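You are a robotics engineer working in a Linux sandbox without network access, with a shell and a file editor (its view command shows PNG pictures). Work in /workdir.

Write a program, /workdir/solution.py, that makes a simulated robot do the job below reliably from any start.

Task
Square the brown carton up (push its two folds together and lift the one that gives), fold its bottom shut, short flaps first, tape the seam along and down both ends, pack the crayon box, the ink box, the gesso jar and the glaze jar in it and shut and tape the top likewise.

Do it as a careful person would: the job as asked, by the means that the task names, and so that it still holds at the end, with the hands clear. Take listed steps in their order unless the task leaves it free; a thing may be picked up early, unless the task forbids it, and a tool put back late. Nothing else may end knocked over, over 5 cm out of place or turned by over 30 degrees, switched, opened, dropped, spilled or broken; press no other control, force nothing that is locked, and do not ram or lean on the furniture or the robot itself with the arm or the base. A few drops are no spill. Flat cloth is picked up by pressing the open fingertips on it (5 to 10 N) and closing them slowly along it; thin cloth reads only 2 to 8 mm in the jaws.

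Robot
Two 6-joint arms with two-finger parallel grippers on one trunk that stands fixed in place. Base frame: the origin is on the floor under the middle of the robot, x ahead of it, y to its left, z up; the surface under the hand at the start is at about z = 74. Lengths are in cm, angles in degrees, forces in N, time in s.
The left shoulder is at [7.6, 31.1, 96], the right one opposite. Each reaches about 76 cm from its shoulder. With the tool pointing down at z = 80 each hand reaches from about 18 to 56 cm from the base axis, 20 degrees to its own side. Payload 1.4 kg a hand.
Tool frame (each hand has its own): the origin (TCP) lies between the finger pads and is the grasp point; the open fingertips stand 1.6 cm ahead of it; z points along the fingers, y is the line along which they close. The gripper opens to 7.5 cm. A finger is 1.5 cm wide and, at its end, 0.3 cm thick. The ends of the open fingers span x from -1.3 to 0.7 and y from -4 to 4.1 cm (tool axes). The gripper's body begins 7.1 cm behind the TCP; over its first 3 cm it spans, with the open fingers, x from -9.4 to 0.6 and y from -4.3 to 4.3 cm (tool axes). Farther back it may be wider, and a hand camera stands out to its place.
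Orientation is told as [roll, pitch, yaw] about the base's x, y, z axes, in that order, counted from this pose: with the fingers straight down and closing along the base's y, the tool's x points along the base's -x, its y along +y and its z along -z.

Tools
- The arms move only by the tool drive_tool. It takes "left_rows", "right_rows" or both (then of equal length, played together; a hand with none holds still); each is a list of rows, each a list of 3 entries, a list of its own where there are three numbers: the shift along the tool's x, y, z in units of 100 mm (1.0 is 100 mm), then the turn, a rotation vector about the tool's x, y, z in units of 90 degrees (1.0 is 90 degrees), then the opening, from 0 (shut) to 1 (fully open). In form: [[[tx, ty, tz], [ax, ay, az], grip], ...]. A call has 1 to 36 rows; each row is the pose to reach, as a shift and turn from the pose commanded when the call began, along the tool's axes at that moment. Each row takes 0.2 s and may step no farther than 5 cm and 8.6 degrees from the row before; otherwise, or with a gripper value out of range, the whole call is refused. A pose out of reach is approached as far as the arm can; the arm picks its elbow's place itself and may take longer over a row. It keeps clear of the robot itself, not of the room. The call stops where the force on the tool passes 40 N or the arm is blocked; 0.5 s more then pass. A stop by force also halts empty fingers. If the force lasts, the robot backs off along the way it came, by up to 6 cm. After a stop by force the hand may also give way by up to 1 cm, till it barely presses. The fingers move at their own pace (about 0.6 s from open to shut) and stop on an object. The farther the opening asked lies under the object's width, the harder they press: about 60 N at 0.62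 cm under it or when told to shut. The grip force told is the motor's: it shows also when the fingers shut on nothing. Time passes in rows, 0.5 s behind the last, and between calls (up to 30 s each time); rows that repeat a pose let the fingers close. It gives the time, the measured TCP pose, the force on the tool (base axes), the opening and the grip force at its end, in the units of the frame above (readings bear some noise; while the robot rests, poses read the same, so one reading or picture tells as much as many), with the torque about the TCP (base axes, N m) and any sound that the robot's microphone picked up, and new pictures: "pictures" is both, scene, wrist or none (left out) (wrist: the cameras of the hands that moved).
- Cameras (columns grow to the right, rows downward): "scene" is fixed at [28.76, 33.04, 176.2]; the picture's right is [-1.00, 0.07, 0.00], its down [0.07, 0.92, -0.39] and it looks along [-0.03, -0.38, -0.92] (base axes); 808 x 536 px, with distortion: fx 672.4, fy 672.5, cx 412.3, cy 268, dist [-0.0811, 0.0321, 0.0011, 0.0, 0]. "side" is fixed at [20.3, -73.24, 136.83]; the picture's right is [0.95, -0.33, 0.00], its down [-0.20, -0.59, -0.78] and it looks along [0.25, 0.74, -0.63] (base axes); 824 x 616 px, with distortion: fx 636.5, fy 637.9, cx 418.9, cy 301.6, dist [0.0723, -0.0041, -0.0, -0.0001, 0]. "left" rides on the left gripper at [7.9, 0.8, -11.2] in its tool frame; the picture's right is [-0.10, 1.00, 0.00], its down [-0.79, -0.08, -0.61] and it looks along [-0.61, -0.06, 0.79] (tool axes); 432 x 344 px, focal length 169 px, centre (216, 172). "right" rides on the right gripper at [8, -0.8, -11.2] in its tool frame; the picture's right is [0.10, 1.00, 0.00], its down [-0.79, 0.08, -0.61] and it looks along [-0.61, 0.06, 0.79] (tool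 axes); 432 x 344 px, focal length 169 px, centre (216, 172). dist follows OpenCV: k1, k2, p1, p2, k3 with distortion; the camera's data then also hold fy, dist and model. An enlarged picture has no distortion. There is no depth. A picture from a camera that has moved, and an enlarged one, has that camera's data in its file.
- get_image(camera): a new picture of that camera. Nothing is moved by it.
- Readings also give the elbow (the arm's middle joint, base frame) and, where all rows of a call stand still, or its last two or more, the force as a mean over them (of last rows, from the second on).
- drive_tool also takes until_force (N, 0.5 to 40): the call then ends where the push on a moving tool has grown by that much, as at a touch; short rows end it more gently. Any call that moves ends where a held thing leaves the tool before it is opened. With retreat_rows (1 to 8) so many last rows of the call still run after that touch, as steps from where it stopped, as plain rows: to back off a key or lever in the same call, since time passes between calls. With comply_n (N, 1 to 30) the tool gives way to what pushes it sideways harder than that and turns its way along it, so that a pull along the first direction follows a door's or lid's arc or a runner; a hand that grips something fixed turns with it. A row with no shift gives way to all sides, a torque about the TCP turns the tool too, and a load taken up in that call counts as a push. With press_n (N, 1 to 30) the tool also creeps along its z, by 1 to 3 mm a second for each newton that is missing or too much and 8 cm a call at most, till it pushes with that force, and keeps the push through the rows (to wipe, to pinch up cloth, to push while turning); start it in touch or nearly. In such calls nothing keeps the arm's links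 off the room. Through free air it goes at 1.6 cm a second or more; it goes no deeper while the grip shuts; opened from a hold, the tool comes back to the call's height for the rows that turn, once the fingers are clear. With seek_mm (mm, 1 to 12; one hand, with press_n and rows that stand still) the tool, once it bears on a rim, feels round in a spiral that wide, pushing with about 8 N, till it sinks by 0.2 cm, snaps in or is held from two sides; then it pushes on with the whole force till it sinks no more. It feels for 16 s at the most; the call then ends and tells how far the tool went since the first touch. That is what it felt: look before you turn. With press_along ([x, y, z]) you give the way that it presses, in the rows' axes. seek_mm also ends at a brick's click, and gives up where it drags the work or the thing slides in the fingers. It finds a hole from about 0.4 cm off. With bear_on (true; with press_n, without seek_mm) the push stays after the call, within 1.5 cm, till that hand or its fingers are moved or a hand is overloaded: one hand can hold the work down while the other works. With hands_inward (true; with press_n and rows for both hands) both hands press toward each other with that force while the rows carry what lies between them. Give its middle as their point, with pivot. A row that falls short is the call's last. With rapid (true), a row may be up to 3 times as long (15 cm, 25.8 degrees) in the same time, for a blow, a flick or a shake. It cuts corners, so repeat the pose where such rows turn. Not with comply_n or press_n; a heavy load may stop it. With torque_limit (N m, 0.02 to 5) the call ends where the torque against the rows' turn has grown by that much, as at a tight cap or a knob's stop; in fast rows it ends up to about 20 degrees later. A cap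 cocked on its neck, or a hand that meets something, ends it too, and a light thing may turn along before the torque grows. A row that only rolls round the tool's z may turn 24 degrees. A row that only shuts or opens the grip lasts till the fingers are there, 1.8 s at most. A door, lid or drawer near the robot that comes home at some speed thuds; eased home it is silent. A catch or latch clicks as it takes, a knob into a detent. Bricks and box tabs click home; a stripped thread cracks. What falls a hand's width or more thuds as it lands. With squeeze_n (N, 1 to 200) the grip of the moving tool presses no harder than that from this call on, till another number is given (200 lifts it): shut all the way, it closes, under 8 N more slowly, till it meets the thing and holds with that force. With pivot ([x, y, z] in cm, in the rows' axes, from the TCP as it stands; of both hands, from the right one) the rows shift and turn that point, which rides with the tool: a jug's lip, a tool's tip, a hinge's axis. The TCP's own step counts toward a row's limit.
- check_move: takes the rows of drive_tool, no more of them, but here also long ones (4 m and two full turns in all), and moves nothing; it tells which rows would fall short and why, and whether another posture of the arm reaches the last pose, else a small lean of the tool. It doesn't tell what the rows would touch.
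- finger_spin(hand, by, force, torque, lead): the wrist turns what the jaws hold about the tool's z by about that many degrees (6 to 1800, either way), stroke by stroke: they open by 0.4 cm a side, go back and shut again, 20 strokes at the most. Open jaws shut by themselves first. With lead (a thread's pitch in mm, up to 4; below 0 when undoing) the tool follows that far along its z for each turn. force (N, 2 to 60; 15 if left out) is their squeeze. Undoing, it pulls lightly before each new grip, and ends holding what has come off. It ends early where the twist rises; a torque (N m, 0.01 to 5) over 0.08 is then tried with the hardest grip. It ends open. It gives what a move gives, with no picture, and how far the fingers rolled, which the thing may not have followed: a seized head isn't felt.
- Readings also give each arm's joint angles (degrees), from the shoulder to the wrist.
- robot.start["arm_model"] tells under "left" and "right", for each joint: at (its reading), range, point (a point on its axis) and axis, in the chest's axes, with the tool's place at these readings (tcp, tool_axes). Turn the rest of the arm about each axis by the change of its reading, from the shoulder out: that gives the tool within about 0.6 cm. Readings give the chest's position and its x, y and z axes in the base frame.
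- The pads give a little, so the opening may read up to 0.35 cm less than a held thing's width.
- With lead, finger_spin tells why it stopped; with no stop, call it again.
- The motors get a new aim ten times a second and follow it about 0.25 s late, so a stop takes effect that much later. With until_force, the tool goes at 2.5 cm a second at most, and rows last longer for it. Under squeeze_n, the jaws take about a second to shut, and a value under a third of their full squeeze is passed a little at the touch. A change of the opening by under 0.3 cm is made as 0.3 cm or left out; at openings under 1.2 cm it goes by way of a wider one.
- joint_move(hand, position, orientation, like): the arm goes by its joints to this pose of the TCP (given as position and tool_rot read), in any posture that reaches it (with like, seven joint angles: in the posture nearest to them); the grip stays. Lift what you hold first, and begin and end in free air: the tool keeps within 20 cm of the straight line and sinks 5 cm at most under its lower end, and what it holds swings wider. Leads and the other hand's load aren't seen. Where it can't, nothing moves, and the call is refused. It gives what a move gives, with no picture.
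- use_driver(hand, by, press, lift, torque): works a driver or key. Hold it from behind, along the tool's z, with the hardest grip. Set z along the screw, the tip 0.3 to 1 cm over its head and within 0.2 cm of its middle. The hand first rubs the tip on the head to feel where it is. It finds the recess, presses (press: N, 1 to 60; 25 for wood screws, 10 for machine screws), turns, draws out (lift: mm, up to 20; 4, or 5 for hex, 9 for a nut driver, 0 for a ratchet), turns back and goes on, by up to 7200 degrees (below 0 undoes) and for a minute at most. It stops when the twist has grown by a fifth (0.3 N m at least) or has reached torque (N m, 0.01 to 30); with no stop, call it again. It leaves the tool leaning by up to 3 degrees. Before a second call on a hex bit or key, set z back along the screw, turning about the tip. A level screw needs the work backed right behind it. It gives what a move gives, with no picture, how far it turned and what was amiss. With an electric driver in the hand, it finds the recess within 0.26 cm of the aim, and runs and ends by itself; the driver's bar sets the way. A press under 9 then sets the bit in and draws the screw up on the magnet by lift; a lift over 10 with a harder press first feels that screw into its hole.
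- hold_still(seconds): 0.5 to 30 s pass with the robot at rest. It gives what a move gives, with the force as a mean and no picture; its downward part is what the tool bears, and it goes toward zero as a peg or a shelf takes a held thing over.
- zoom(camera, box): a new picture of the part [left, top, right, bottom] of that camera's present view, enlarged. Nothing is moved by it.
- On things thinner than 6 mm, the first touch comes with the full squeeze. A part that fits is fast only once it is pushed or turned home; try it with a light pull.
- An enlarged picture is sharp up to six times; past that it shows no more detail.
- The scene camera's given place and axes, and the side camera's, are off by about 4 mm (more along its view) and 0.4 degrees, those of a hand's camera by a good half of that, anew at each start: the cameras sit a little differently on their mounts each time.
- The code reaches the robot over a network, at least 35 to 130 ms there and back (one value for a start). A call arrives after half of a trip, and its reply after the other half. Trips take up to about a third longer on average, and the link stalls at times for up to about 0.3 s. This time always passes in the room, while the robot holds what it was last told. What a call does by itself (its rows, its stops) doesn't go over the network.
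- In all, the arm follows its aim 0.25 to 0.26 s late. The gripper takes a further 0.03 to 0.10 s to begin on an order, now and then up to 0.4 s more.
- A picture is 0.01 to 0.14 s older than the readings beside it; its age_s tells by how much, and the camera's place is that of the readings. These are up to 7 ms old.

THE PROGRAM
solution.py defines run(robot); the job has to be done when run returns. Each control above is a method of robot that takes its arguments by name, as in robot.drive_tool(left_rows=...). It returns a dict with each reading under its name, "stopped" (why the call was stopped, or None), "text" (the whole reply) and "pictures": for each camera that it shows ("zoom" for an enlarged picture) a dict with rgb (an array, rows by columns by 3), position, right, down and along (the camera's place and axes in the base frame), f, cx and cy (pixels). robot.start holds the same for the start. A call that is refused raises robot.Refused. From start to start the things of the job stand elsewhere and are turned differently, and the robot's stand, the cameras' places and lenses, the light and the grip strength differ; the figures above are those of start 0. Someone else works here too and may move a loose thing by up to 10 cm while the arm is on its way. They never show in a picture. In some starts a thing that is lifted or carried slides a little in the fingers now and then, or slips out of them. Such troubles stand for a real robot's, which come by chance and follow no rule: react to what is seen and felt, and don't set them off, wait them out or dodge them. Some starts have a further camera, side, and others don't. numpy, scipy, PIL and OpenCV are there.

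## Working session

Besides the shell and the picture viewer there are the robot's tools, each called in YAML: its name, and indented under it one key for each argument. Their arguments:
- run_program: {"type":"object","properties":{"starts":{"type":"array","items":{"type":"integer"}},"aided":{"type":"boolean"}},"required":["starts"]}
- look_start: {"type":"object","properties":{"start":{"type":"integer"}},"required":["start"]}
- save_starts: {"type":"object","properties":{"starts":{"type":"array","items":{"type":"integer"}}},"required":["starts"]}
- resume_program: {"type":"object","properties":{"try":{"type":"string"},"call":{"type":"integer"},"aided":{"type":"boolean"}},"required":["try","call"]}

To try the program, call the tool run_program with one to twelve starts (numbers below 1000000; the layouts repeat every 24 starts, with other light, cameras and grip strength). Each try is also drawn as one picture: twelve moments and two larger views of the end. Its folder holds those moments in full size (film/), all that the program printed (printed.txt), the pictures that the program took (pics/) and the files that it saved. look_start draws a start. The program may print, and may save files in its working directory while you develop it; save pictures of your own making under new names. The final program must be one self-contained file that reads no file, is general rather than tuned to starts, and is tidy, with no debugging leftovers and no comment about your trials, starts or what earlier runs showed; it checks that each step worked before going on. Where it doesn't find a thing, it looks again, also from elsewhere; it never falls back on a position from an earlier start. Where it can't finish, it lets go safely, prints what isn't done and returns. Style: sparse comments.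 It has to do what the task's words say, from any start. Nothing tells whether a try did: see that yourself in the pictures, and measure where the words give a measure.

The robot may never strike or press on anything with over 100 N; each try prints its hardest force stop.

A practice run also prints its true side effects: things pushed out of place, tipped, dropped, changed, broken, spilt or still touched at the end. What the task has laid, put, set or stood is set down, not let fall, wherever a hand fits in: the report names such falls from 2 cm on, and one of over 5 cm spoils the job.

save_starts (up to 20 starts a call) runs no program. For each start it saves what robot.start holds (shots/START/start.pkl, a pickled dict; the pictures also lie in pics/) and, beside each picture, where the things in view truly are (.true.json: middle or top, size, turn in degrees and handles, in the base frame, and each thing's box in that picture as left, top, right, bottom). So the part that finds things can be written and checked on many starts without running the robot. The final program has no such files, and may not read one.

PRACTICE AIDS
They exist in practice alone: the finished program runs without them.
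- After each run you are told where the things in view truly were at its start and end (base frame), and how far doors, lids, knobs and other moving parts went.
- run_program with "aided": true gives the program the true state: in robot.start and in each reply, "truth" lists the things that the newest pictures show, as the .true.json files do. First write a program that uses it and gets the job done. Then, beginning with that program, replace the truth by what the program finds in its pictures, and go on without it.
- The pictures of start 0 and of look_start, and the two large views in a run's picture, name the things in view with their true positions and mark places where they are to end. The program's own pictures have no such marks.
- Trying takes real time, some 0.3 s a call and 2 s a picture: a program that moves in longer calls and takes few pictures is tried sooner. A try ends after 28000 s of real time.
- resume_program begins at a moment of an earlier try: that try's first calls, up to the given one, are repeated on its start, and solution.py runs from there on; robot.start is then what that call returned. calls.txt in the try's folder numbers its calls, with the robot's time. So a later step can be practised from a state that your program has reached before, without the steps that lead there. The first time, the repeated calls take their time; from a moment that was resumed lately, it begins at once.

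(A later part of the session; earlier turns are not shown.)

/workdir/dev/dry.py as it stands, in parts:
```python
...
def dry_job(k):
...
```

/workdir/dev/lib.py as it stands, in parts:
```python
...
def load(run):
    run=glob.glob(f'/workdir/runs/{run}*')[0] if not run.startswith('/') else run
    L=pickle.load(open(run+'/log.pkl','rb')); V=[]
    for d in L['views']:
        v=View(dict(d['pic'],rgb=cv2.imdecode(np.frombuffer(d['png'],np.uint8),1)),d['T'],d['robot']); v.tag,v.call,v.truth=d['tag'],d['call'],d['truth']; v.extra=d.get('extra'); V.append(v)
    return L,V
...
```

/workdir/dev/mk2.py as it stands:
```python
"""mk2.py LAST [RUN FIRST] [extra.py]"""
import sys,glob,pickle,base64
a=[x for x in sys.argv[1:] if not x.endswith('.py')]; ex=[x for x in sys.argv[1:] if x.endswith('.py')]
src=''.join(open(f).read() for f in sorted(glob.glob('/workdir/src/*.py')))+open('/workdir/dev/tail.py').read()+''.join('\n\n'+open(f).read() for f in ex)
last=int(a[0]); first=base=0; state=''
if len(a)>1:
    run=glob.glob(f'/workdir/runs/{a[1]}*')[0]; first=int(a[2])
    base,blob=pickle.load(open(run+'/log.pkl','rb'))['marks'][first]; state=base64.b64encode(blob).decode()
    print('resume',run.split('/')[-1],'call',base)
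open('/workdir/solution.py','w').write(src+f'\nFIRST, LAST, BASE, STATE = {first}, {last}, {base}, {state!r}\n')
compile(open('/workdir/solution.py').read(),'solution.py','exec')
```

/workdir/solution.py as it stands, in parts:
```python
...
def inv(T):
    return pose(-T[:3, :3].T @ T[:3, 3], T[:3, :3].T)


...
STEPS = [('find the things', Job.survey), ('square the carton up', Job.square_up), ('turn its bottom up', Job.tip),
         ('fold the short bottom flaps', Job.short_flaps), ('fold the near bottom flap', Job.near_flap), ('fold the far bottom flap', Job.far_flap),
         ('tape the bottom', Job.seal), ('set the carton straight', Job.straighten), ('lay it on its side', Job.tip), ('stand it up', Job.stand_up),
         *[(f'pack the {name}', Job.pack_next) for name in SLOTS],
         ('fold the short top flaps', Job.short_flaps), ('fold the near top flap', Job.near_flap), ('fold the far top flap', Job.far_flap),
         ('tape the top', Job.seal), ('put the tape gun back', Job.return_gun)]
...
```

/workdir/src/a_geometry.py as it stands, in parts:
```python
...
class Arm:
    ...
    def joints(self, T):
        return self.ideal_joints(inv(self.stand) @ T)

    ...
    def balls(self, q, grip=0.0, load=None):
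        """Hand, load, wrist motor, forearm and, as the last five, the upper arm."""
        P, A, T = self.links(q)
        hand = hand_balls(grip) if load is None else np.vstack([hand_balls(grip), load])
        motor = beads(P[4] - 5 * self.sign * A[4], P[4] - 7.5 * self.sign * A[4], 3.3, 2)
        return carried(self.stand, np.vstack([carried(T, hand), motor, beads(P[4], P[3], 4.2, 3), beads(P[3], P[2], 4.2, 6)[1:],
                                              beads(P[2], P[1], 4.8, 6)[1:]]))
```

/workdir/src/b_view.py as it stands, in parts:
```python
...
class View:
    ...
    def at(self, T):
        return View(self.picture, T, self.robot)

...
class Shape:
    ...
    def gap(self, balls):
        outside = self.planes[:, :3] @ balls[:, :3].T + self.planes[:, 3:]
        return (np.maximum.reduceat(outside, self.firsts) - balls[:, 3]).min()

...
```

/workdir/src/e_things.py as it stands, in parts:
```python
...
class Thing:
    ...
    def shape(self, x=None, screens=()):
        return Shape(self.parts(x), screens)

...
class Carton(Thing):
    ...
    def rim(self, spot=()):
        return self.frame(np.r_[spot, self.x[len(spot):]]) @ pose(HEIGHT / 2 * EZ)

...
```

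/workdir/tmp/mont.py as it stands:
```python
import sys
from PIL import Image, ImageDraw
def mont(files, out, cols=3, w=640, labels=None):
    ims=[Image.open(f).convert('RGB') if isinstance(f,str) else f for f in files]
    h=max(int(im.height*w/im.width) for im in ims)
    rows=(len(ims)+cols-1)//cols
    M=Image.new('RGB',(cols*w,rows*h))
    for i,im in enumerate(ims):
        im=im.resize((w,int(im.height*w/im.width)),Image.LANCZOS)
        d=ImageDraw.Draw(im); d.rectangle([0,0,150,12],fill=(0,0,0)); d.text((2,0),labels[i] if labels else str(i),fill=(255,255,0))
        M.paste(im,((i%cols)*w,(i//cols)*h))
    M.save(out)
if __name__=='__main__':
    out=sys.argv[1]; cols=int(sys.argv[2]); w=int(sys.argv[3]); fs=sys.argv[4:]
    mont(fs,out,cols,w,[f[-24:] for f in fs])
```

```bash
cd /workdir; cat src/i_tape.py src/j_pack.py src/k_job.py
```

```text
# ---------------------------------------------------------------- taping

# The hand on the gun's handle: grips to turn it on the table, and the grip to work with.
TURNING = [tool(HANDLE + [along, 0, -0.5], pitch=pitch) for along, pitch in ((3.5, 20), (3.5, 28), (2, 35), (0, 40))]
WORKING = pose(HANDLE + [3.5, 0, -0.7], axes([sin(25), 0, -cos(25)], EX))
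# Where the roller's middle runs, from the middle of the seam, and how hard it has to press for the tape to stick.
END, TOP, LOW, PRESS = LENGTH / 2 + BOARD + ROLLER_RADIUS, BOARD + ROLLER_RADIUS, -7.0, 5.0
HEEL = TIP + 0.6 * EX


class Taper(Handler):
    gun_home = None

    def gun_way(self, goal):
        """The gun is drawn back before it turns, and turned before it is pushed home."""
        A, B = (self.gun.frame(x) @ self.held['right'][1] for x in (None, goal))
        late = 2.0 if B[0, 3] < A[0, 3] else 0.5
        return [pose(blend(A, B, s)[:3, 3], blend(A, B, s ** late)[:3, :3]) for s in np.linspace(0, 1, 7)]

    def slide_gun(self, pick_goal):
        """Turns the gun on the table, for the wrist cannot take the working grip the way it lies."""
        rig, gun = self.rig, self.gun
        room = lambda grip: min(self.grip_room('right', gun, grip, [self.board()], x) for x in (gun.x, self.gun_home))
        self.grasp('right', gun, lambda: choose(TURNING, room, 1, 'take the tape gun'))
        if self.gun_home is None:
            self.gun_home = gun.x.copy()
        goal = pick_goal()
        way = self.gun_way(goal)
        rig.glide(*[{'right': moved(T, 0.2 * EZ)} for T in way], {'right': way[-1]}, cm=1, deg=4)
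        gun.x = goal.copy()
        self.let_go('right', self.opening(gun))
        rig.glide({'right': moved(way[-1], 3 * EZ)}, {'right': backed(way[-1])}, cm=1.5)

    def gun_dock(self):
        gun, turning = self.held['right']
        beyond_mat = Block(np.eye(4), [0, -150, 0], [150, self.right - 6, self.table + 2])
        others = [self.board(), beyond_mat, Block(self.carton.frame(), [-9, -12, -20], [9, 12, 20])] + [thing.shape() for thing in self.loose]
        pivot = at(gun.frame(self.gun_home), turning[:3, 3])

        def dock(dx, dy, yaw):
            return np.array([*(pivot + [dx, dy, 0] - rot(EZ, yaw) @ turning[:3, 3])[:2], yaw, self.table])

        def room(x):
            swept = np.vstack([carried(T @ inv(turning), gun.balls) for T in self.gun_way(x)[2:]])
            return min(*(self.grip_room('right', gun, grip, others, x) for grip in (turning, WORKING)),
                       at(gun.frame(x), HANDLE)[0] - self.front - 2, *(block.gap(swept) - 0.5 for block in others))

        docks = [dock(dx, dy, yaw) for dx in (-4, -7, -2, -10, 0, -13, -16) for dy in (0, 2, -1.5, 4) for yaw in (36, 30, 42, 24, 50)]
        return choose(docks, room, 1.2, 'turn the tape gun')

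    def take_gun(self):
        if self.gun_home is None or self.grip_room('right', self.gun, WORKING, self.neighbours(self.gun)) < 0:
            self.slide_gun(self.gun_dock)
        self.grasp('right', self.gun, lambda: WORKING)
        self.lift('right')

    def gauge_gun(self):
        """Measures how the gun sits in the hand, as the cameras see it."""
        T, (gun, grip) = self.rig.tcp('right'), self.held['right']
        place = lambda x: T @ nudge([0, 0, 0, 0, x[6], 0]) @ inv(grip) @ nudge(x[:6])
        build = lambda x: Shape([(solid, place(x)) for solid in gun.solids], self.carton.parts())
        views = self.look(place(np.zeros(7))[:3, 3], 20)
        slips = [[along, 0, down, 0, 0, 0, turn] for along in (0, 1, -1) for down in (0, -0.8, -1.6, -2.4) for turn in (0, -5, 5)]
        x = max(slips, key=lambda x: build(np.array(x, float)).score(views, 0.5)[0])
        x = refine(build, x, views, [1, 1, 1, 3, 3, 3, 4])
        note('gauge', x, np.array(build(x).quality(views)), len(views))
        if build(x).quality(views)[0] < FOUND or norm(at(inv(place(x)), T[:3, 3]) - grip[:3, 3]) > 1.4:
            raise Trouble('the tape gun does not sit well in the hand')
        self.hold('right', gun, inv(place(x)) @ T)

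    def roller(self, rim, grip, y, z, lean, force=(0, 0)):
        """The right hand with the roller at y, z from the middle of the seam, the handle leaning the way of the tape."""
        T = rim @ pose([0, y, z], rot(EX, -lean) @ axes(-EX, -EZ)) @ pose(-ROLLER) @ grip
        return self.push('right', T, rim[:3, 1:3] @ force, at(inv(grip), ROLLER))

    def astride(self, rim, z, force=0.0):
        """The open left hand on both long flaps."""
        return self.push('left', rim @ tool([0, 5 + 0.4 * max(z - 7, 0), z], -90, 55, point=HEEL), -force * EZ, HEEL)

    def aside(self, rim, z, force=0.0):
        """The shut left hand on the carton's far left corner, out of the gun's way."""
        return self.push('left', rim @ tool([6.5, 8, z], -140, 50, twist=-30, point=HEEL), -force * EZ, HEEL)

    def taping_room(self, spot):
        rim, left, blocks = self.carton.rim(spot), self.rig.arm['left'], self.neighbours(self.carton, self.gun)
        lefts = [self.aside(rim, 0), self.aside(rim, 3), self.aside(rim, 0, 22), self.astride(rim, 11), self.astride(rim, 0, 18)]
        stations = [(-END - 5, LOW, 0), (-END, LOW, 0, (PRESS, 0)), (-END - 2.5, 4, 0),
                    (END + 1.6, TOP, 55), (END + 1.6, -2, 55), (END + 10, LOW, 5)]
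        rights = [self.roller(rim, WORKING, *station) for station in stations]
        holder = left.balls(left.joints(lefts[0]))
        return min(self.merit('left', lefts, blocks), self.merit('right', rights, [], 0.3, holder + [0, 0, 0, 3]),
                   self.merit('right', rights, blocks, 0.3, holder, carried(inv(WORKING), self.gun.balls)))

    def taping_spot(self, tilt):
        """Where the carton can be taped, and drawn to by its far flap."""
        blocks = self.neighbours(self.carton)
        pinches = lambda spot: [self.flap_pinch(self.carton.rim(spot), FAR, tilt, 42, out) for out in (0, 6)]
        room = lambda spot: min(self.taping_room(spot), self.merit('left', pinches(spot), blocks))
        return choose(self.spots(WIDTH + 1, *TAPING), room, 1, 'tape the carton')

    def tape(self):
        """Runs tape up the right end, along the seam and down the left end, while the left hand holds the carton down."""
        rig, carton = self.rig, self.carton
        roller = lambda *where: {'right': self.roller(carton.rim(), self.held['right'][1], *where)}
        astride = lambda *where: {'left': self.astride(carton.rim(), *where)}
        aside = lambda *where: {'left': self.aside(carton.rim(), *where)}
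        roller_is = lambda: at(inv(carton.rim()) @ rig.tcp('right') @ inv(self.held['right'][1]), ROLLER)[1:]

        def bear_down(hand, force):
            rig.glide(hand(3), cm=1.5)
            rig.glide(hand(2, 3), hand(BOARD, force), cm=0.7, rest=1)
            note('hold', at(inv(carton.rim()) @ rig.tcp('left'), HEEL))
            if abs(at(inv(carton.rim()) @ rig.tcp('left'), HEEL)[2]) > 1:
                raise Trouble('the left hand does not bear on the flaps')

        def set_roller(y, z, lean, force):
            rig.glide(roller(y, z, lean), roller(y, z, lean, force), cm=0.5, deg=2, rest=2)
            note('set', roller_is(), rig.heard)
            if norm(roller_is() - (y, z)) > 2.2:
                raise Trouble('the roller does not bear on the carton')
            return roller_is()

        def roll(*stations):
            rig.glide(*[roller(*station) for station in stations], cm=0.6, deg=2.5, rest=1)
            note('rolled', roller_is(), rig.heard)
            self.check_hold('right')
            if 'rip' not in rig.heard:
                raise Trouble('the tape does not stick')

        low = -5.2 if self.taped else LOW
        self.make_room(self.taping_room, TAPING, -1)
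        self.take_gun()
        rig.grip['left'] = 1.0
        self.hover(carton, lambda: {**astride(11), **roller(-END - 5, low, 0)})
        self.gauge_gun()
        rig.glide(astride(7), cm=1.5)
        bear_down(astride, 18)
        try:
            rig.glide(roller(-END - 1.5, low, 0), cm=1.5)
            y = set_roller(-END, low, 0, (PRESS, 0))[0]
            roll((y, low, 0, (PRESS, 0)), (y, -0.7, 0, (PRESS, 0)))
            rig.glide(roller(y, 0, 0, (1.5, 0)), roller(y, TOP + 0.3, 0), roller(-LENGTH / 2 + 1, TOP + 0.6, 0), cm=0.6, deg=2)
            z = set_roller(-LENGTH / 2 + 1, TOP, 0, (0, -1.5 * PRESS))[1]
            roll((-LENGTH / 2 + 1, z, 0, (0, -1.5 * PRESS)), (-3, z, 0, (0.5, -1.5 * PRESS)))
            rig.glide(astride(BOARD), astride(3), cm=1.5)
            rig.grip['left'] = 0.0
            bear_down(aside, 22)
            roll((4, z, 30, (0.5, -1.3 * PRESS)), (LENGTH / 2 - 1, z, 55, (0.5, -PRESS)))
            rig.glide(roller(LENGTH / 2, z, 55, (0.5, -1)), roller(END + 1.6, z, 55), roller(END + 1.6, -2, 55), cm=0.6, deg=2, rest=2)
            y = set_roller(END, -2, 55, (-PRESS, -0.5))[0]
            roll((y, -2, 55, (-PRESS, -0.5)), (y, low, 55, (-PRESS, -0.5)))
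            for out in range(0, 13, 2):
                rig.glide(roller(END + out, low, max(55 - 5 * out, 0)), cm=0.7, deg=3)
                if 'snap' in rig.heard:
                    break
            note('cut', out, rig.heard)
            carton.x[5:] = 90
        finally:
            self.leave_carton(roller_is()[0])
        self.set_down('right')

    def seam_taped(self):
        """Whether the flaps lie flat, and no stretch of the seam or of its ends is seen to be bare."""
        carton = self.carton
        views = self.inspect()
        carton.scan(views, LONG, (90, 58, 50, 42, 34))
        if carton.x[5 + FAR] < 90:
            carton.x[[5 + flap for flap in SHORT]] = 70
            return False
        carton.x[5:] = 90
        rim = carton.rim()
        self.watch('right', at(rim, -END * EY), carton.x[2] - 135, (45, 55, 35), 45)
        views = views + [self.rig.view('right', at(rim, -END * EY), 12)]
        stretches = [((0, y, BOARD), EZ) for y in np.linspace(-9.5, 9.5, 7)]
        stretches += [((0, end * (LENGTH / 2 + BOARD), z), end * EY) for end in (1, -1) for z in (-1.2, -3)]
        seen = []
        for p, normal in stretches:
            P, contrasts = at(rim, p + np.outer([-4.2, -1.1, 1.1, 4.2], EX))[None], []
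            for view in views:
                if unit(view.eye - P[0, 1]) @ rim[:3, :3] @ normal > 0.25 and view.sample(view.unhidden(), P).min() > 0.9:
                    shades = np.log(view.sample(cv2.blur(view.rgb, (5, 5)), P)[0] + 5.0)
                    contrasts.append(min(norm(shades[1] - shades[0]), norm(shades[2] - shades[3])))
            seen.append(max(contrasts, default=np.inf))
        note('tape', np.array(seen))
        return min(seen) > 0.1

    def leave_carton(self, y):
        """Takes the gun off whichever face it is on, so far that the tape is cut, and lifts the left hand."""
        rig, rim = self.rig, self.carton.rim()
        T = rig.tcp('right')
        away = moved(T, rim[:3, 1] * np.sign(y) * 2 * (abs(y) > LENGTH / 2))
        rig.glide({'right': T}, {'right': away}, cm=1)
        rig.glide({'left': rig.tcp('left')}, {'left': moved(rig.tcp('left'), 4 * EZ)}, cm=1.5)
        self.park('left')
        roller_z = at(inv(rim) @ T @ inv(self.held['right'][1]), ROLLER)[2]
        rig.glide({'right': moved(away, (4 - roller_z) * EZ)}, {'right': self.roller(rim, self.held['right'][1], 0, 10, 10)}, cm=2)


# ---------------------------------------------------------------- packing

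# The middle of what the pads hold a low thing by.
PAD = np.array([-0.3, 0, 0.6])
# For each thing its end of the carton, its row and the pitches of the hand that suit. The hand is nearly as long
# as the opening, so its pitch decides how far from the end the fingers come down.
SLOTS = {'crayon box': (1, 3.0, (25, 35, 15, 42)), 'ink box': (1, -2.8, (25, 35, 15, 42)),
         'gesso jar': (-1, 3.0, (18, 24, 12)), 'glaze jar': (-1, -3.0, (35, 39, 30))}
ENTRY = HEIGHT + FLAP + 1.7


def from_middle(pitch):
    return 1.45 + 0.15 * pitch


def grip_on(thing, heading, pitch, ahead=0.0, roll=0.0, skew=0.0):
    return level(ZERO, heading) @ tool([ahead, 0, max(1.85, thing.top - 1.1)], skew, pitch, roll, point=PAD)


def headings(thing):
    return (0, 180) if thing.spin else range(0, 360, 20)


class Packer(Taper):
    def slot(self, thing, pitch, up, row_share=1.0, back=0.0, x=None):
        """The right hand with the thing at a height over its place in the carton."""
        end, row, _ = SLOTS[thing.name]
        floor = Thing.frame(self.carton, x) @ pose(2 * BOARD * EZ)
        place = level([row * row_share, end * (from_middle(pitch) - back), up], 90 * end)
        # The hand leans off the wall; less in the near row, or the wrist's motor would land on the far flap.
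        return floor @ place @ grip_on(thing, 0, pitch, roll=(-11 if row > 0 else 3) * end * row_share)

    def packing_room(self, spot):
        x = np.r_[spot, self.table]
        slots = [self.slot(thing, SLOTS[thing.name][2][0], *where, x=x) for thing in self.loose for where in ((0, 1), (ENTRY, 0))]
        return self.merit('right', slots, [self.board()])

    def packing_spots(self):
        """Places where the right hand reaches into the carton and, if it can be, the left one its flaps."""
        def room(spot):
            rim = Thing.frame(self.carton, np.r_[spot, self.table]) @ pose((HEIGHT + BOARD) * EZ)
            return min(self.packing_room(spot), max(0.5, min(self.flap_tilt(rim, flap, [])[0] for flap in LONG)))
        return self.ranked(room, *PACKING)

    def packing_grip(self, thing, blocks, x=None):
        """The room that the best grip to pack a thing with leaves, and that grip's heading and pitch."""
        ahead = lambda pitch: (from_middle(pitch) + thing.length / 2 + 0.7 - LENGTH / 2) * (thing.length > 6)
        options = [(heading, pitch, ahead(pitch)) for pitch in SLOTS[thing.name][2] for heading in headings(thing)]
        return best(options, lambda option: self.grip_room('right', thing, grip_on(thing, *option), blocks, x), 1.5)

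    def bring_nearer(self, thing):
        """The left hand moves a thing to where the right one can take it."""
        blocks = self.neighbours(thing)
        reaches = [(0, 0, 0)] + bool(thing.spin) * list(product((0, -3), (0, 14, -14), (0, 25, -25)))
        options = [(heading, pitch, *reach) for reach in reaches for pitch in (20, 35, 5, 48) for heading in headings(thing)]
        pick = lambda: choose(options, lambda option: self.grip_room('left', thing, grip_on(thing, *option), blocks), 1, f'take the {thing.name}')
        self.grasp('left', thing, lambda: grip_on(thing, *pick()))
        # The jaws have turned the thing square to themselves.
        heading, pitch, ahead, roll, skew = pick()
        grip = grip_on(thing, heading, pitch, ahead, roll)
        thing.x[2] += skew
        self.hold('left', thing, grip)
        self.lift('left')

        def room(x):
            free = min(block.gap(carried(thing.frame(x), thing.balls)) for block in blocks) - 1
            free = min(free, self.grip_room('left', thing, grip, blocks, x)) if free > 0 else free - 2
            return min(free, self.packing_grip(thing, blocks, x)[0]) if free > 0 else free - 2

        places = sorted(product(self.front + np.arange(2, 26, 3), np.arange(-6, 26, 3)), key=lambda p: norm(np.subtract(p, (40, 4))))
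        turns = [yaw - heading for yaw in ((30, -120, 10, -100, 50, -140) if thing.spin else (-40, -80, 0))]
        self.set_down('left', choose([np.array([*p, turn, self.table]) for p in places for turn in turns], room, 1.2, f'move the {thing.name}'))

    def pack(self, thing):
        rig, carton = self.rig, self.carton
        plan = lambda: self.packing_grip(thing, self.neighbours(thing))
        self.make_room(self.packing_room, PACKING, -0.5)
        self.see(thing)
        for _ in range(2):
            if plan()[0] < 0.6:
                self.bring_nearer(thing)

        def pick_grip():
            room, option = plan()
            if room < -0.3:
                raise Trouble(f'the {thing.name} is out of reach')
            return grip_on(thing, *option)

        self.grasp('right', thing, pick_grip)
        pitch = plan()[1][1]
        slot = lambda *where: {'right': self.slot(thing, pitch, *where)}
        self.lift('right')
        self.hover(carton, lambda: slot(ENTRY, 0, 1.5))
        self.check_hold('right')
        way = [(ENTRY, 0, 1.5), (ENTRY - 2.5, 0, 1.5), (ENTRY - 4, 0), (ENTRY - 8, 0.2), (8, 0.4), (4.5, 1), (2, 1), (0.2, 1)]
        done = 1
        try:
            for done in range(2, len(way) + 1):
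                rig.glide(slot(*way[done - 2]), slot(*way[done - 1]), cm=0.8, deg=3, rest=1)
                lag = rig.tcp('right')[2, 3] - rig.aim('right')[2, 3]
                note('down', way[done - 1], at(inv(rig.aim('right')) @ rig.tcp('right'), PAD) - PAD, lag, rig.width('right'))
                if lag > 1.3:
                    break
            if way[done - 1][0] + lag > 4.8:
                raise Trouble(f'the {thing.name} does not go into the carton')
            self.check_hold('right')
            self.let_go('right', (thing.width + 1.1) / SPAN)
        finally:
            rig.glide(*[slot(*where) for where in way[:done][::-1]], cm=1.3)
        if self.inside(thing):
            self.loose.remove(thing)
        else:
            thing.x[:2] = carton.x[:2]
            self.find_fallen(thing)


# ---------------------------------------------------------------- the job

class Job(Packer):
    def insist(self, act):
        """Repeats an action that does no harm when done again, until it runs through."""
        for _ in range(2):
            try:
                return act()
            except Trouble as trouble:
                print(f'Once more: {trouble}.')
                self.withdraw()
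        return act()

    def achieve(self, act, done, tries=4):
        """Repeats an action until a look shows that it has worked."""
        for _ in range(tries):
            try:
                act()
            except Trouble as trouble:
                print(f'Trying again: {trouble}.')
                self.insist(self.recover)
            if self.insist(done):
                return
        raise Trouble('it did not work in several tries')

    def square_up(self):
        def done():
            self.inspect(corner=True)
            return abs(self.carton.x[4] - 90) < 8
        self.achieve(self.square, done)

    def tip(self, spots=None):
        carton, before = self.carton, deepcopy(self.carton)
        depth = WIDTH + 1 if carton.lying else 2 * FLAP + HEIGHT

        def done():
            views = self.look_round(carton.shape().middle, 30)
            for guess in (carton, before):
                guess.x = guess.fit(views, 11, 21)[0]
            note('tip', carton.shape().explains(views), before.shape().explains(views))
            if before.shape().explains(views) > carton.shape().explains(views):
                carton.x, carton.lying, carton.lower = before.x.copy(), before.lying, before.lower
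            self.see(carton, 2, views)
            return carton.lying != before.lying
        self.achieve(lambda: self.turn(spots() if spots else self.spots(depth), True), done)

    def straighten(self):
        def done():
            self.inspect()
            return abs(self.carton.x[2]) < 12
        self.achieve(lambda: self.turn(self.spots(WIDTH + 1), False), done)

    def stand_up(self):
        self.tip(self.packing_spots)

    def short_flaps(self):
        def done():
            self.inspect(SHORT)
            return min(self.carton.x[5 + flap] for flap in SHORT) > 50
        self.achieve(self.fold_short_flaps, done)

    def near_flap(self):
        def done():
            self.inspect(LONG)
            return self.carton.x[5 + NEAR] > 33
        self.achieve(lambda: self.fold_long_flap(NEAR), done)

    def far_flap(self):
        def done():
            self.inspect(LONG)
            return self.carton.x[5 + FAR] > 33
        self.achieve(lambda: self.fold_long_flap(FAR, self.taping_spot), done)

    def seal(self):
        self.achieve(self.tape, self.seam_taped, 8)
        self.taped = True

    def pack_next(self):
        count = len(self.loose)
        self.achieve(lambda: self.pack(self.loose[0]), lambda: len(self.loose) < count, 8)

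    def return_gun(self):
        def done():
            self.see(self.gun)
            shift, turn = apart(self.gun.frame(), self.gun.frame(self.gun_home))
            return shift < 2 and turn < 10
        self.achieve(lambda: self.slide_gun(lambda: self.gun_home), done)
        self.park(*SIGN)

    def give_up(self):
        for tidy in (self.recover, self.return_gun if self.gun_home is not None else lambda: self.park(*SIGN)):
            try:
                tidy()
            except Trouble as trouble:
                print(f'While letting go: {trouble}.')


STEPS = [('find the things', Job.survey), ('square the carton up', Job.square_up), ('turn its bottom up', Job.tip),
         ('fold the short bottom flaps', Job.short_flaps), ('fold the near bottom flap', Job.near_flap), ('fold the far bottom flap', Job.far_flap),
         ('tape the bottom', Job.seal), ('set the carton straight', Job.straighten), ('lay it on its side', Job.tip), ('stand it up', Job.stand_up),
         *[(f'pack the {name}', Job.pack_next) for name in SLOTS],
         ('fold the short top flaps', Job.short_flaps), ('fold the near top flap', Job.near_flap), ('fold the far top flap', Job.far_flap),
         ('tape the top', Job.seal), ('put the tape gun back', Job.return_gun)]


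def run(robot):
    job = Job(robot)
    for count, (_, step) in enumerate(STEPS):
        try:
            step(job)
        except Trouble as trouble:
            print(f'Giving up: {trouble}. Not done: {", ".join(what for what, _ in STEPS[count:])}.')
            return job.give_up()
    print('The carton is packed and taped.')
```

```bash
cd /workdir; cat dev/tail.py; cat dev/dry.py; cat dev/key.sh dev/nt.sh; ls runs | tail -30
```

```text
# ================= development harness =================
import pickle, base64, zlib, time as _time, traceback
np.set_printoptions(suppress=True, precision=2, linewidth=200, legacy='1.25')


class Recorder:
    def __init__(self, robot, base):
        self.robot, self.count, self.Refused, self.start = robot, base, robot.Refused, robot.start
        self.truth, self.log, self.views, self.marks, self.notes = {}, [], [], {}, []
        self.time = 0
        self.take(robot.start, 'start', {})

    def take(self, r, name, kw):
        for t in r.get('truth', []):
            self.truth[t['name'].replace('brown carton ', '')] = dict(t, call=self.count)
        self.time = r.get('time', self.time)
        self.log.append(dict({k: v for k, v in r.items() if k not in ('pictures', 'truth')}, call=self.count, name=name))

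    def __getattr__(self, name):
        def call(**kw):
            r = getattr(self.robot, name)(**kw)
            self.count += 1
            self.take(r, name, kw)
            if r.get('stopped'):
                say('STOP', r['stopped'][:140])
            if 'thud' in str(r.get('heard', '')):
                say('THUD', name)
            return r
        return call


def keep(view, tag, extra=None):
    pic = {k: v for k, v in view.picture.items() if k != 'rgb'}
    REC.views.append(dict(pic=pic, png=cv2.imencode('.jpg', view.rgb, [1, 97])[1].tobytes(), T=view.T, robot=view.robot, tag=tag, call=REC.count, truth=dict(REC.truth), extra=extra))


def say(*a):
    REC.notes.append(' '.join(map(str, [f'#{REC.count} t{REC.time:.0f}', *[('%.2f' % x if isinstance(x, float) else x) for x in a]])))


def freeze(o, memo):
    if isinstance(o, Recorder): return ('$robot',)
    if isinstance(o, View): return ('$view', {k: v for k, v in o.picture.items() if k != 'rgb'}, o.rgb.shape)
    if isinstance(o, (Bench, Rig, Arm, Thing)):
        if id(o) in memo: return ('$ref', memo[id(o)])
        memo[id(o)] = len(memo)
        return ('$obj', type(o).__name__, memo[id(o)], {k: freeze(v, memo) for k, v in o.__dict__.items() if k not in ('solids', 'play')})
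    if isinstance(o, dict): return {k: freeze(v, memo) for k, v in o.items() if k not in ('pictures', 'truth')}
    if isinstance(o, list) or isinstance(o, tuple) and any(isinstance(v, Thing) for v in o): return [freeze(v, memo) for v in o]
    return o


def thaw(o, memo, fresh):
    if isinstance(o, tuple) and o and isinstance(o[0], str) and o[0][0] == '$':
        if o[0] == '$robot': return REC
        if o[0] == '$view': return View(dict(o[1], rgb=np.zeros(o[2], np.uint8)))
        if o[0] == '$ref': return memo[o[1]]
        cls = Job if o[1] == 'Job' else type(fresh[o[3]['name']]) if 'name' in o[3] else globals()[o[1]]
        obj = memo[o[2]] = cls.__new__(cls)
        if 'name' in o[3]: obj.__dict__.update(fresh[o[3]['name']].__dict__)
        obj.__dict__.update({k: thaw(v, memo, fresh) for k, v in o[3].items() if not ('name' in o[3] and k in ('steps',))})
        return obj
    if isinstance(o, dict): return {k: thaw(v, memo, fresh) for k, v in o.items()}
    if isinstance(o, list): return [thaw(v, memo, fresh) for v in o]
    return o


def true_state(thing):
    T = REC.truth
    if thing.name == 'carton':
        out = []
        if 'left wall' in T and 'right wall' in T:
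            a, b = (np.array(T[n]['centre']) for n in ('left wall', 'right wall'))
            out += ['true', (a + b) / 2, 'axis', np.array(T['left wall']['axis']), 'age', REC.count - min(T['left wall']['call'], T['right wall']['call'])]
        if 'left wall' in T: out += ['corner', T['left wall']['now']]
        if 'brown carton' in T: out += ['yaw', T['brown carton']['yaw'], 'tilt', T['brown carton']['tilt']]
        out += [{n.replace(' flap', ''): int(t['now']) for n, t in T.items() if 'flap' in n and abs(t['now']) > 3}]
        return out
    t = T.get({'tape gun': 'red tape gun'}.get(thing.name, thing.name))
    if not t: return []
    if thing.name == 'tape gun': return ['handle', at(thing.frame(), HANDLE)[:2], 'true', np.array(t['handles'][0]), t['yaw'], t.get('tilt')]
    return ['true', np.array(t['centre']), t['yaw'], t.get('tilt')]


def instrument():
    fit, see, view, inspect = Thing.fit, Bench.see, Rig.view, Bench.inspect

    def fit2(self, *a, **k):
        x, q = fit(self, *a, **k); self.last_quality = q
        if q < FOUND: say('  poor fit', self.name, x, q)
        return x, q

    def see2(self, thing, *a, **k):
        views = see(self, thing, *a, **k)
        say('  see', thing.name, thing.x, 'q', float(thing.last_quality), len(views), *true_state(thing))
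        REC.marks.setdefault('seen', []).append((REC.count, thing.name, thing.x.copy(), getattr(thing, 'lying', None), np.array(getattr(thing, 'lower', 0)), [v.call for v in views if hasattr(v, 'call')]))
        return views

    def view2(self, camera, *a, **k):
        v = view(self, camera, *a, **k); v.call = REC.count
        if REC.keeping: keep(v, camera)
        return v
    Thing.fit, Bench.see, Rig.view = fit2, see2, view2
    globals()['note'] = lambda *a: say('   .', *[{k: np.round(v, 2) for k, v in x.items()} if isinstance(x, dict) else x for x in a])
    globals()['print'] = lambda *a: say('PRINT', *a)


def run(robot):
    global REC
    import builtins
    REC = Recorder(robot, BASE)
    instrument()
    if STATE:
        fresh = [Carton(), tape_gun(), Leaflet(), *[w[0] for w in goods()]]
        job = thaw(pickle.loads(zlib.decompress(base64.b64decode(STATE))), {}, {t.name: t for t in fresh})
        job.__dict__.setdefault('held', {}); job.rig.__dict__.setdefault('aims', {}); job.rig.__dict__.setdefault('weight', dict.fromkeys(SIGN, (ZERO, ZERO)))
    else:
        job = Job(REC)
    t0 = _time.time()
    try:
        for k in range(FIRST, min(LAST + 1, len(STEPS))):
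            REC.marks[k] = (REC.count, zlib.compress(pickle.dumps(freeze(job, {}))))
            REC.keeping = k > 0
            say('==', k, STEPS[k][0])
            STEPS[k][1](job)
            if k == 0: say('table', job.table, 'front', job.front, 'leaflet', job.leaflet.x, *[(t.name[:4], t.x[:3].round(1).tolist()) for t in [job.carton, job.gun] + job.loose])
        REC.marks[k + 1] = (REC.count, zlib.compress(pickle.dumps(freeze(job, {}))))
        if 'extra' in globals(): extra(job)
        builtins.print('ok', REC.count, int(REC.time), int(_time.time() - t0))
    except Exception as e:
        say(traceback.format_exc()[-900:]); builtins.print('FAILED', k, repr(e))
    finally:
        pickle.dump(dict(log=REC.log, views=REC.views, marks=REC.marks), open('log.pkl', 'wb'))
        open('notes.txt', 'w').write('\n'.join(REC.notes) + '\n')
"""Kinematic dry run: dry.py LAST layouts..."""
exec(open('/workdir/dev/lib.py').read())
import traceback
START=pickle.load(open('/workdir/shots/0/start.pkl','rb')); LAY=pickle.load(open('/workdir/tmp/layouts.pkl','rb'))
class Fake:
    class Refused(Exception): pass
    start=START
    def __init__(self): self.rows=0; self.calls=0
choose0=choose
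def dry_job(k):
    f=Fake(); j=Job(f); rig=j.rig; j.worst={}; j.stage=0; j.trace=[]
    j.table,j.front,j.right=LAY[k]['table'],LAY[k]['front'],LAY[k].get('right',LAY[k]['x']['tape gun'][1]-4)
    for t in [j.carton,j.gun,j.leaflet]+j.loose: t.x=LAY[k]['x'][t.name].copy()
    rig.sent={s:rig.arm[s].to_readings(PARK[s]) for s in SIGN}; rig.free=dict(PARK); rig.aims=dict(PARK); rig.grip=dict.fromkeys(SIGN,0.0)
    rig.tcp=lambda s:rig.free[s]; rig.fake_width={}
    rig.width=lambda s:max(rig.grip[s]*SPAN,rig.fake_width.get(s,0.3))
    rig.wait=lambda s:None
    def note(key,v,info=''):
        key=(j.stage,key)
        if key not in j.worst or v<j.worst[key][0]: j.worst[key]=(v,info)
    def play(steps,**o):
        n=len(steps); f.rows+=n+3; f.calls+=1; rig.heard='rip'+'snap'*(sys._getframe(2).f_locals.get('out',0)>=6)
        who=[fr.name for fr in traceback.extract_stack()[-5:-1]]
        for i,step in enumerate(steps):
            for s,T in step.items():
                rig.free[s]=rig.aims[s]=T; q=rig.arm[s].joints(T); note('margin '+s[0],rig.arm[s].margin(q),[q.round().tolist(),who[-3:]])
            if i%2==0 or i==n-1:
                B={s:rig.balls(s) for s in SIGN}; note('arms',ball_gap(B['left'],B['right']),who[-2:])
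                for s in step:
                    note('leaflet',j.board().gap(B[s]),who[-3:]); note('trunk',min(b.gap(B[s][:-5]) for b in TRUNK)); U=rig.balls(s,False); note('table',(U[14:,2]-U[14:,3]).min()-j.table+0.3,who[-3:])
                    if not set(who[-3:-1])&{'grasp','let_go','slide_gun','settle','jaws','set_down','lift'}:
                        for t in j.loose+[j.gun]:
                            if t not in [h[0] for h in j.held.values()]: note(t.name[:4],j.shapes(t).gap(B[s]),who[-3:])
                    if who[-2]=='travel' or 'leave_carton' in who: note('carton',j.shapes(j.carton).gap(B[s][B[s][:,3]>1.05]),who[-4:])
        j.trace.append((j.stage,dict(rig.free),dict(rig.grip),j.carton.x.copy()))
    cache={}
    def shapes(t):
        key=(t.name,tuple(t.x),getattr(t,'lying',0))
        if key not in cache: cache[key]=t.shape()
        return cache[key]
    j.shapes=shapes
    rig.play=play; j.see=lambda *a,**k:[]; j.look=lambda *a,**k:[]
    j.inspect=lambda *a,**k:j.look_round(j.carton.shape().middle,28)
    j.inside=lambda t:(1,j.park('left'),j.watch('right',np.r_[j.carton.x[:2],j.table],bearing(rig.arm['right'].base-np.r_[j.carton.x[:2],0]),(3,10)),note('peer',2-norm(rig.camera_pose('right')[:2,3]-j.carton.x[:2])/4)); j.seam_taped=lambda:(j.inspect(),j.watch('right',at(j.carton.rim(),-END*EY),j.carton.x[2]-135,(45,55,35),45),note('end',unit(rig.camera_pose('right')[:3,3]-at(j.carton.rim(),-11*EY))@-j.carton.rim()[:3,1]))
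    turn=j.turn; j.turn=lambda g,t:(j.grasps.append('lturn%d'%j.stage) if not t and j.stage!=7 else 0,turn(g,t))
    j.fake=f; j.gauge_gun=lambda:None
    grasp=j.grasp
    def grasp2(side,thing,grip):
        rig.fake_width[side]=thing.width; j.grasps.append(side[0]+':'+thing.name[:3]); return grasp(side,thing,grip)
    unload=j.unload
    def unload2(side):
        unload(side); rig.fake_width[side]=0.3
    j.grasp,j.unload=grasp2,unload2; j.grasps=[]
    def choose2(options,merit,enough,what):
        o=choose0(options,merit,enough,what)
        if what!='look': note(what,merit(o),np.round(np.hstack(o),0).astype(int).tolist() if not isinstance(o,np.ndarray) or o.ndim==1 else '')
        return o
    globals()['choose']=choose2
    # no softness here: the aim is the pose
    for s in SIGN: rig.arm[s].pushing=lambda T,*l:T
    j.achieve=lambda act,done,*k:(act(),j.inspect() if 'tip' in done.__qualname__ else done())
    return j
def report(j,limits={'end':0.2,'margin l':4,'margin r':4,'arms':1.5,'table':0.3}):
    for (st,key),(v,info) in j.worst.items():
        if v<limits.get(key,0.3): print('    stage',st,key,'%.1f'%v,info)
if __name__=='__main__':
    last=int(sys.argv[1])
    for k in map(int,sys.argv[2:] or LAY):
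        j=dry_job(k); t0=time.time()
        if os.path.exists('/workdir/dev/dry_patch.py'): exec(open('/workdir/dev/dry_patch.py').read())
        try:
            spots=[]
            for j.stage in range(1,min(last+1,len(STEPS))):
                STEPS[j.stage][1](j)
                if j.stage in (2,5,9,16): spots.append(j.carton.x[:3].round().astype(int).tolist())
        except Trouble as e: print('  TROUBLE',j.stage,e)
        print(k,'calls',j.fake.calls,'time %.0f'%(j.fake.rows*0.2),'cpu %.0f'%(time.time()-t0),str(spots).replace(' ',''),*[g for g in j.grasps if g[0]=='l']); report(j)
#!/bin/bash
# key.sh RUN pattern
for f in /workdir/runs/$1*/notes.txt; do echo "== $(echo $f | sed 's#.*_start##; s#/.*##')"; grep -E "${2:-PRINT|STOP|THUD}" $f | sed 's/axis \[[^]]*\] //; s/  */ /g; s/ t[0-9]* / /; s/ bottom/B/g; s/ top/T/g; s/'"'"'//g; s/PRINT Trying again: /!/; s/; the commanded.*//' | cut -c1-${W:-150}; done
#!/bin/bash
# nt.sh RUN [tail]
for f in /workdir/runs/$1*/notes.txt; do echo "== $f" | sed 's#/workdir/runs/##'; grep -v 'poor fit\|\. touch \|\. settled\|t0 == 0' $f | sed 's/axis \[[^]]*\] //; s/  */ /g; s/ bottom/B/g; s/ top/T/g; s/see carton/c/; s/ tilt [0-9]*//; s/ age 0//; s/\. / /g; s/'"'"'//g' | cut -c1-${W:-200} | tail -${2:-100}; done
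044_start56
045_start56
046_start56
047_start24
047_start25
047_start26
047_start28
048_start28
049_start24
050_start27
050_start29
050_start32
051_start27
052_start27
053_start27
054_start27
055_start27
055_start29
056_start36
056_start37
056_start38
056_start39
056_start40
056_start41
056_start43
056_start44
056_start45
056_start46
056_start47
056_start66
```

```bash
cd /workdir; for k in 1 5 11 12 17 20 23; do grep -H "stage 17\|stage 6 carton" tmp/dry_$k.txt; done; cat dev/lib.py | head -60
```

```text
tmp/dry_1.txt:    stage 17 carton -1.5 ['<lambda>', 'tape', 'leave_carton', 'glide']
tmp/dry_5.txt:    stage 17 carton -1.6 ['tape', 'set_down', 'travel', 'travel']
tmp/dry_11.txt:    stage 17 carton -1.5 ['<lambda>', 'tape', 'leave_carton', 'glide']
tmp/dry_12.txt:    stage 17 carton -1.5 ['<lambda>', 'tape', 'leave_carton', 'glide']
tmp/dry_17.txt:    stage 17 carton -1.5 ['<lambda>', 'tape', 'leave_carton', 'glide']
tmp/dry_20.txt:    stage 17 carton -1.6 ['tape', 'set_down', 'travel', 'travel']
tmp/dry_23.txt:    stage 17 carton -1.5 ['<lambda>', 'tape', 'leave_carton', 'glide']
import glob,os,sys,pickle,time,json
for f in sorted(glob.glob('/workdir/src/*.py')): exec(compile(open(f).read(),f,'exec'))
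from PIL import Image, ImageDraw
sys.path.insert(0,'/workdir/tmp')
from mont import mont
np.set_printoptions(suppress=True, precision=2, linewidth=200)
def load(run):
    run=glob.glob(f'/workdir/runs/{run}*')[0] if not run.startswith('/') else run
    L=pickle.load(open(run+'/log.pkl','rb')); V=[]
    for d in L['views']:
        v=View(dict(d['pic'],rgb=cv2.imdecode(np.frombuffer(d['png'],np.uint8),1)),d['T'],d['robot']); v.tag,v.call,v.truth=d['tag'],d['call'],d['truth']; v.extra=d.get('extra'); V.append(v)
    return L,V
def plan_rgb(v,T,x0,x1,y0,y1,step):
    X,Y=np.meshgrid(np.arange(x0,x1,step),np.arange(y1,y0,-step))
    uv=v.pixels(at(T,np.dstack([X,Y,0*X]))).astype(np.float32)
    return cv2.remap(v.rgb,uv[...,0],uv[...,1],cv2.INTER_CUBIC)
def gridded(img,x0,y1,step,every=2):
    im=Image.fromarray(img); d=ImageDraw.Draw(im,'RGBA')
    for x in range(int(np.ceil(x0/every))*every,int(x0+img.shape[1]*step),every):
        c=(x-x0)/step; d.line([c,0,c,im.height],fill=(255,255,0,70)); d.text((c+2,2),f'{x}',fill=(0,0,255))
    for y in range(int(y1//every)*every,int(y1-img.shape[0]*step),-every):
        r=(y1-y)/step; d.line([0,r,im.width,r],fill=(255,255,0,70)); d.text((2,r),f'{y}',fill=(0,0,255))
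    return im
def overlay(v,shapes,margin=25,crop=True,colour=(255,0,255)):
    im=Image.fromarray(v.rgb); U=[v.pixels(s.edges[s.visible(s.edges,v.eye)]) for s in shapes]; A=np.vstack(U)
    lo=np.maximum(A.min(0)-margin,0) if crop else np.zeros(2); hi=np.minimum(A.max(0)+margin,v.size) if crop else v.size
    if (hi-lo).min()<8: lo,hi=np.zeros(2),v.size
    m=(lo+hi)/2; h=max((hi-lo)[0]/4,(hi-lo)[1]/3); lo=np.round(m-[2*h,1.5*h]); hi=np.round(m+[2*h,1.5*h])
    k=640/(hi-lo)[0]; im=im.crop((*lo,*hi)).resize((640,480),Image.BICUBIC); d=ImageDraw.Draw(im)
    for u in A: c=(u+0.5-lo)*k; d.ellipse([*(c-1.1),*(c+1.1)],fill=colour)
    return im
```

```bash
cd /workdir; cat > tmp/o17.py <<'E'
import sys; sys.argv=['x']
src=open('/workdir/dev/dry.py').read().split("if __name__")[0]; exec(src)
for k in (1,5):
    j=dry_job(k); rig=j.rig; p0=rig.play
    def play(steps,**o):
        who=[fr.name for fr in traceback.extract_stack()[-5:-1]]
        if j.stage==17 and ('leave_carton' in who or 'set_down' in who):
            S=j.carton.shape()
            for i,st in enumerate(steps):
                for s,T in st.items():
                    a=rig.arm[s]; B=a.balls(a.joints(T),0.3,rig.load[s])
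                    g=[S.gap(B[n:n+1]) for n in range(len(B))]; n=int(np.argmin(g))
                    if g[n]<0.3: print(k,who[-3:],s,i,len(steps),n,len(B),B[n],round(g[n],1),at(inv(j.carton.rim()),B[n,:3]), j.carton.x)
        p0(steps,**o)
    rig.play=play
    for j.stage in range(1,18): STEPS[j.stage][1](j)
E
python3 tmp/o17.py | cut -c1-260
```

```text
1 ['tape', 'leave_carton', 'glide'] left 0 4 0 40 [41.38 -5.41 84.88  0.55] -0.3 [7.75 7.22 0.58] [ 41.   -16.    45.    73.85  90.    90.    90.    90.    90.  ]
5 ['tape', 'leave_carton', 'glide'] left 0 4 0 40 [40.38 -5.41 85.08  0.55] -0.3 [7.75 7.22 0.58] [ 40.   -16.    45.    74.05  90.    90.    90.    90.    90.  ]
```

```bash
cd /workdir; sed -i "s/key=(t.name,tuple(t.x),getattr(t,'lying',0))/key=(t.name,tuple(t.x),getattr(t,'lying',0),str(getattr(t,'lower',0)))/" dev/dry.py; cp -r src tmp/src_bak4; python3 dev/mk2.py 18
```

```text
(no output)
```

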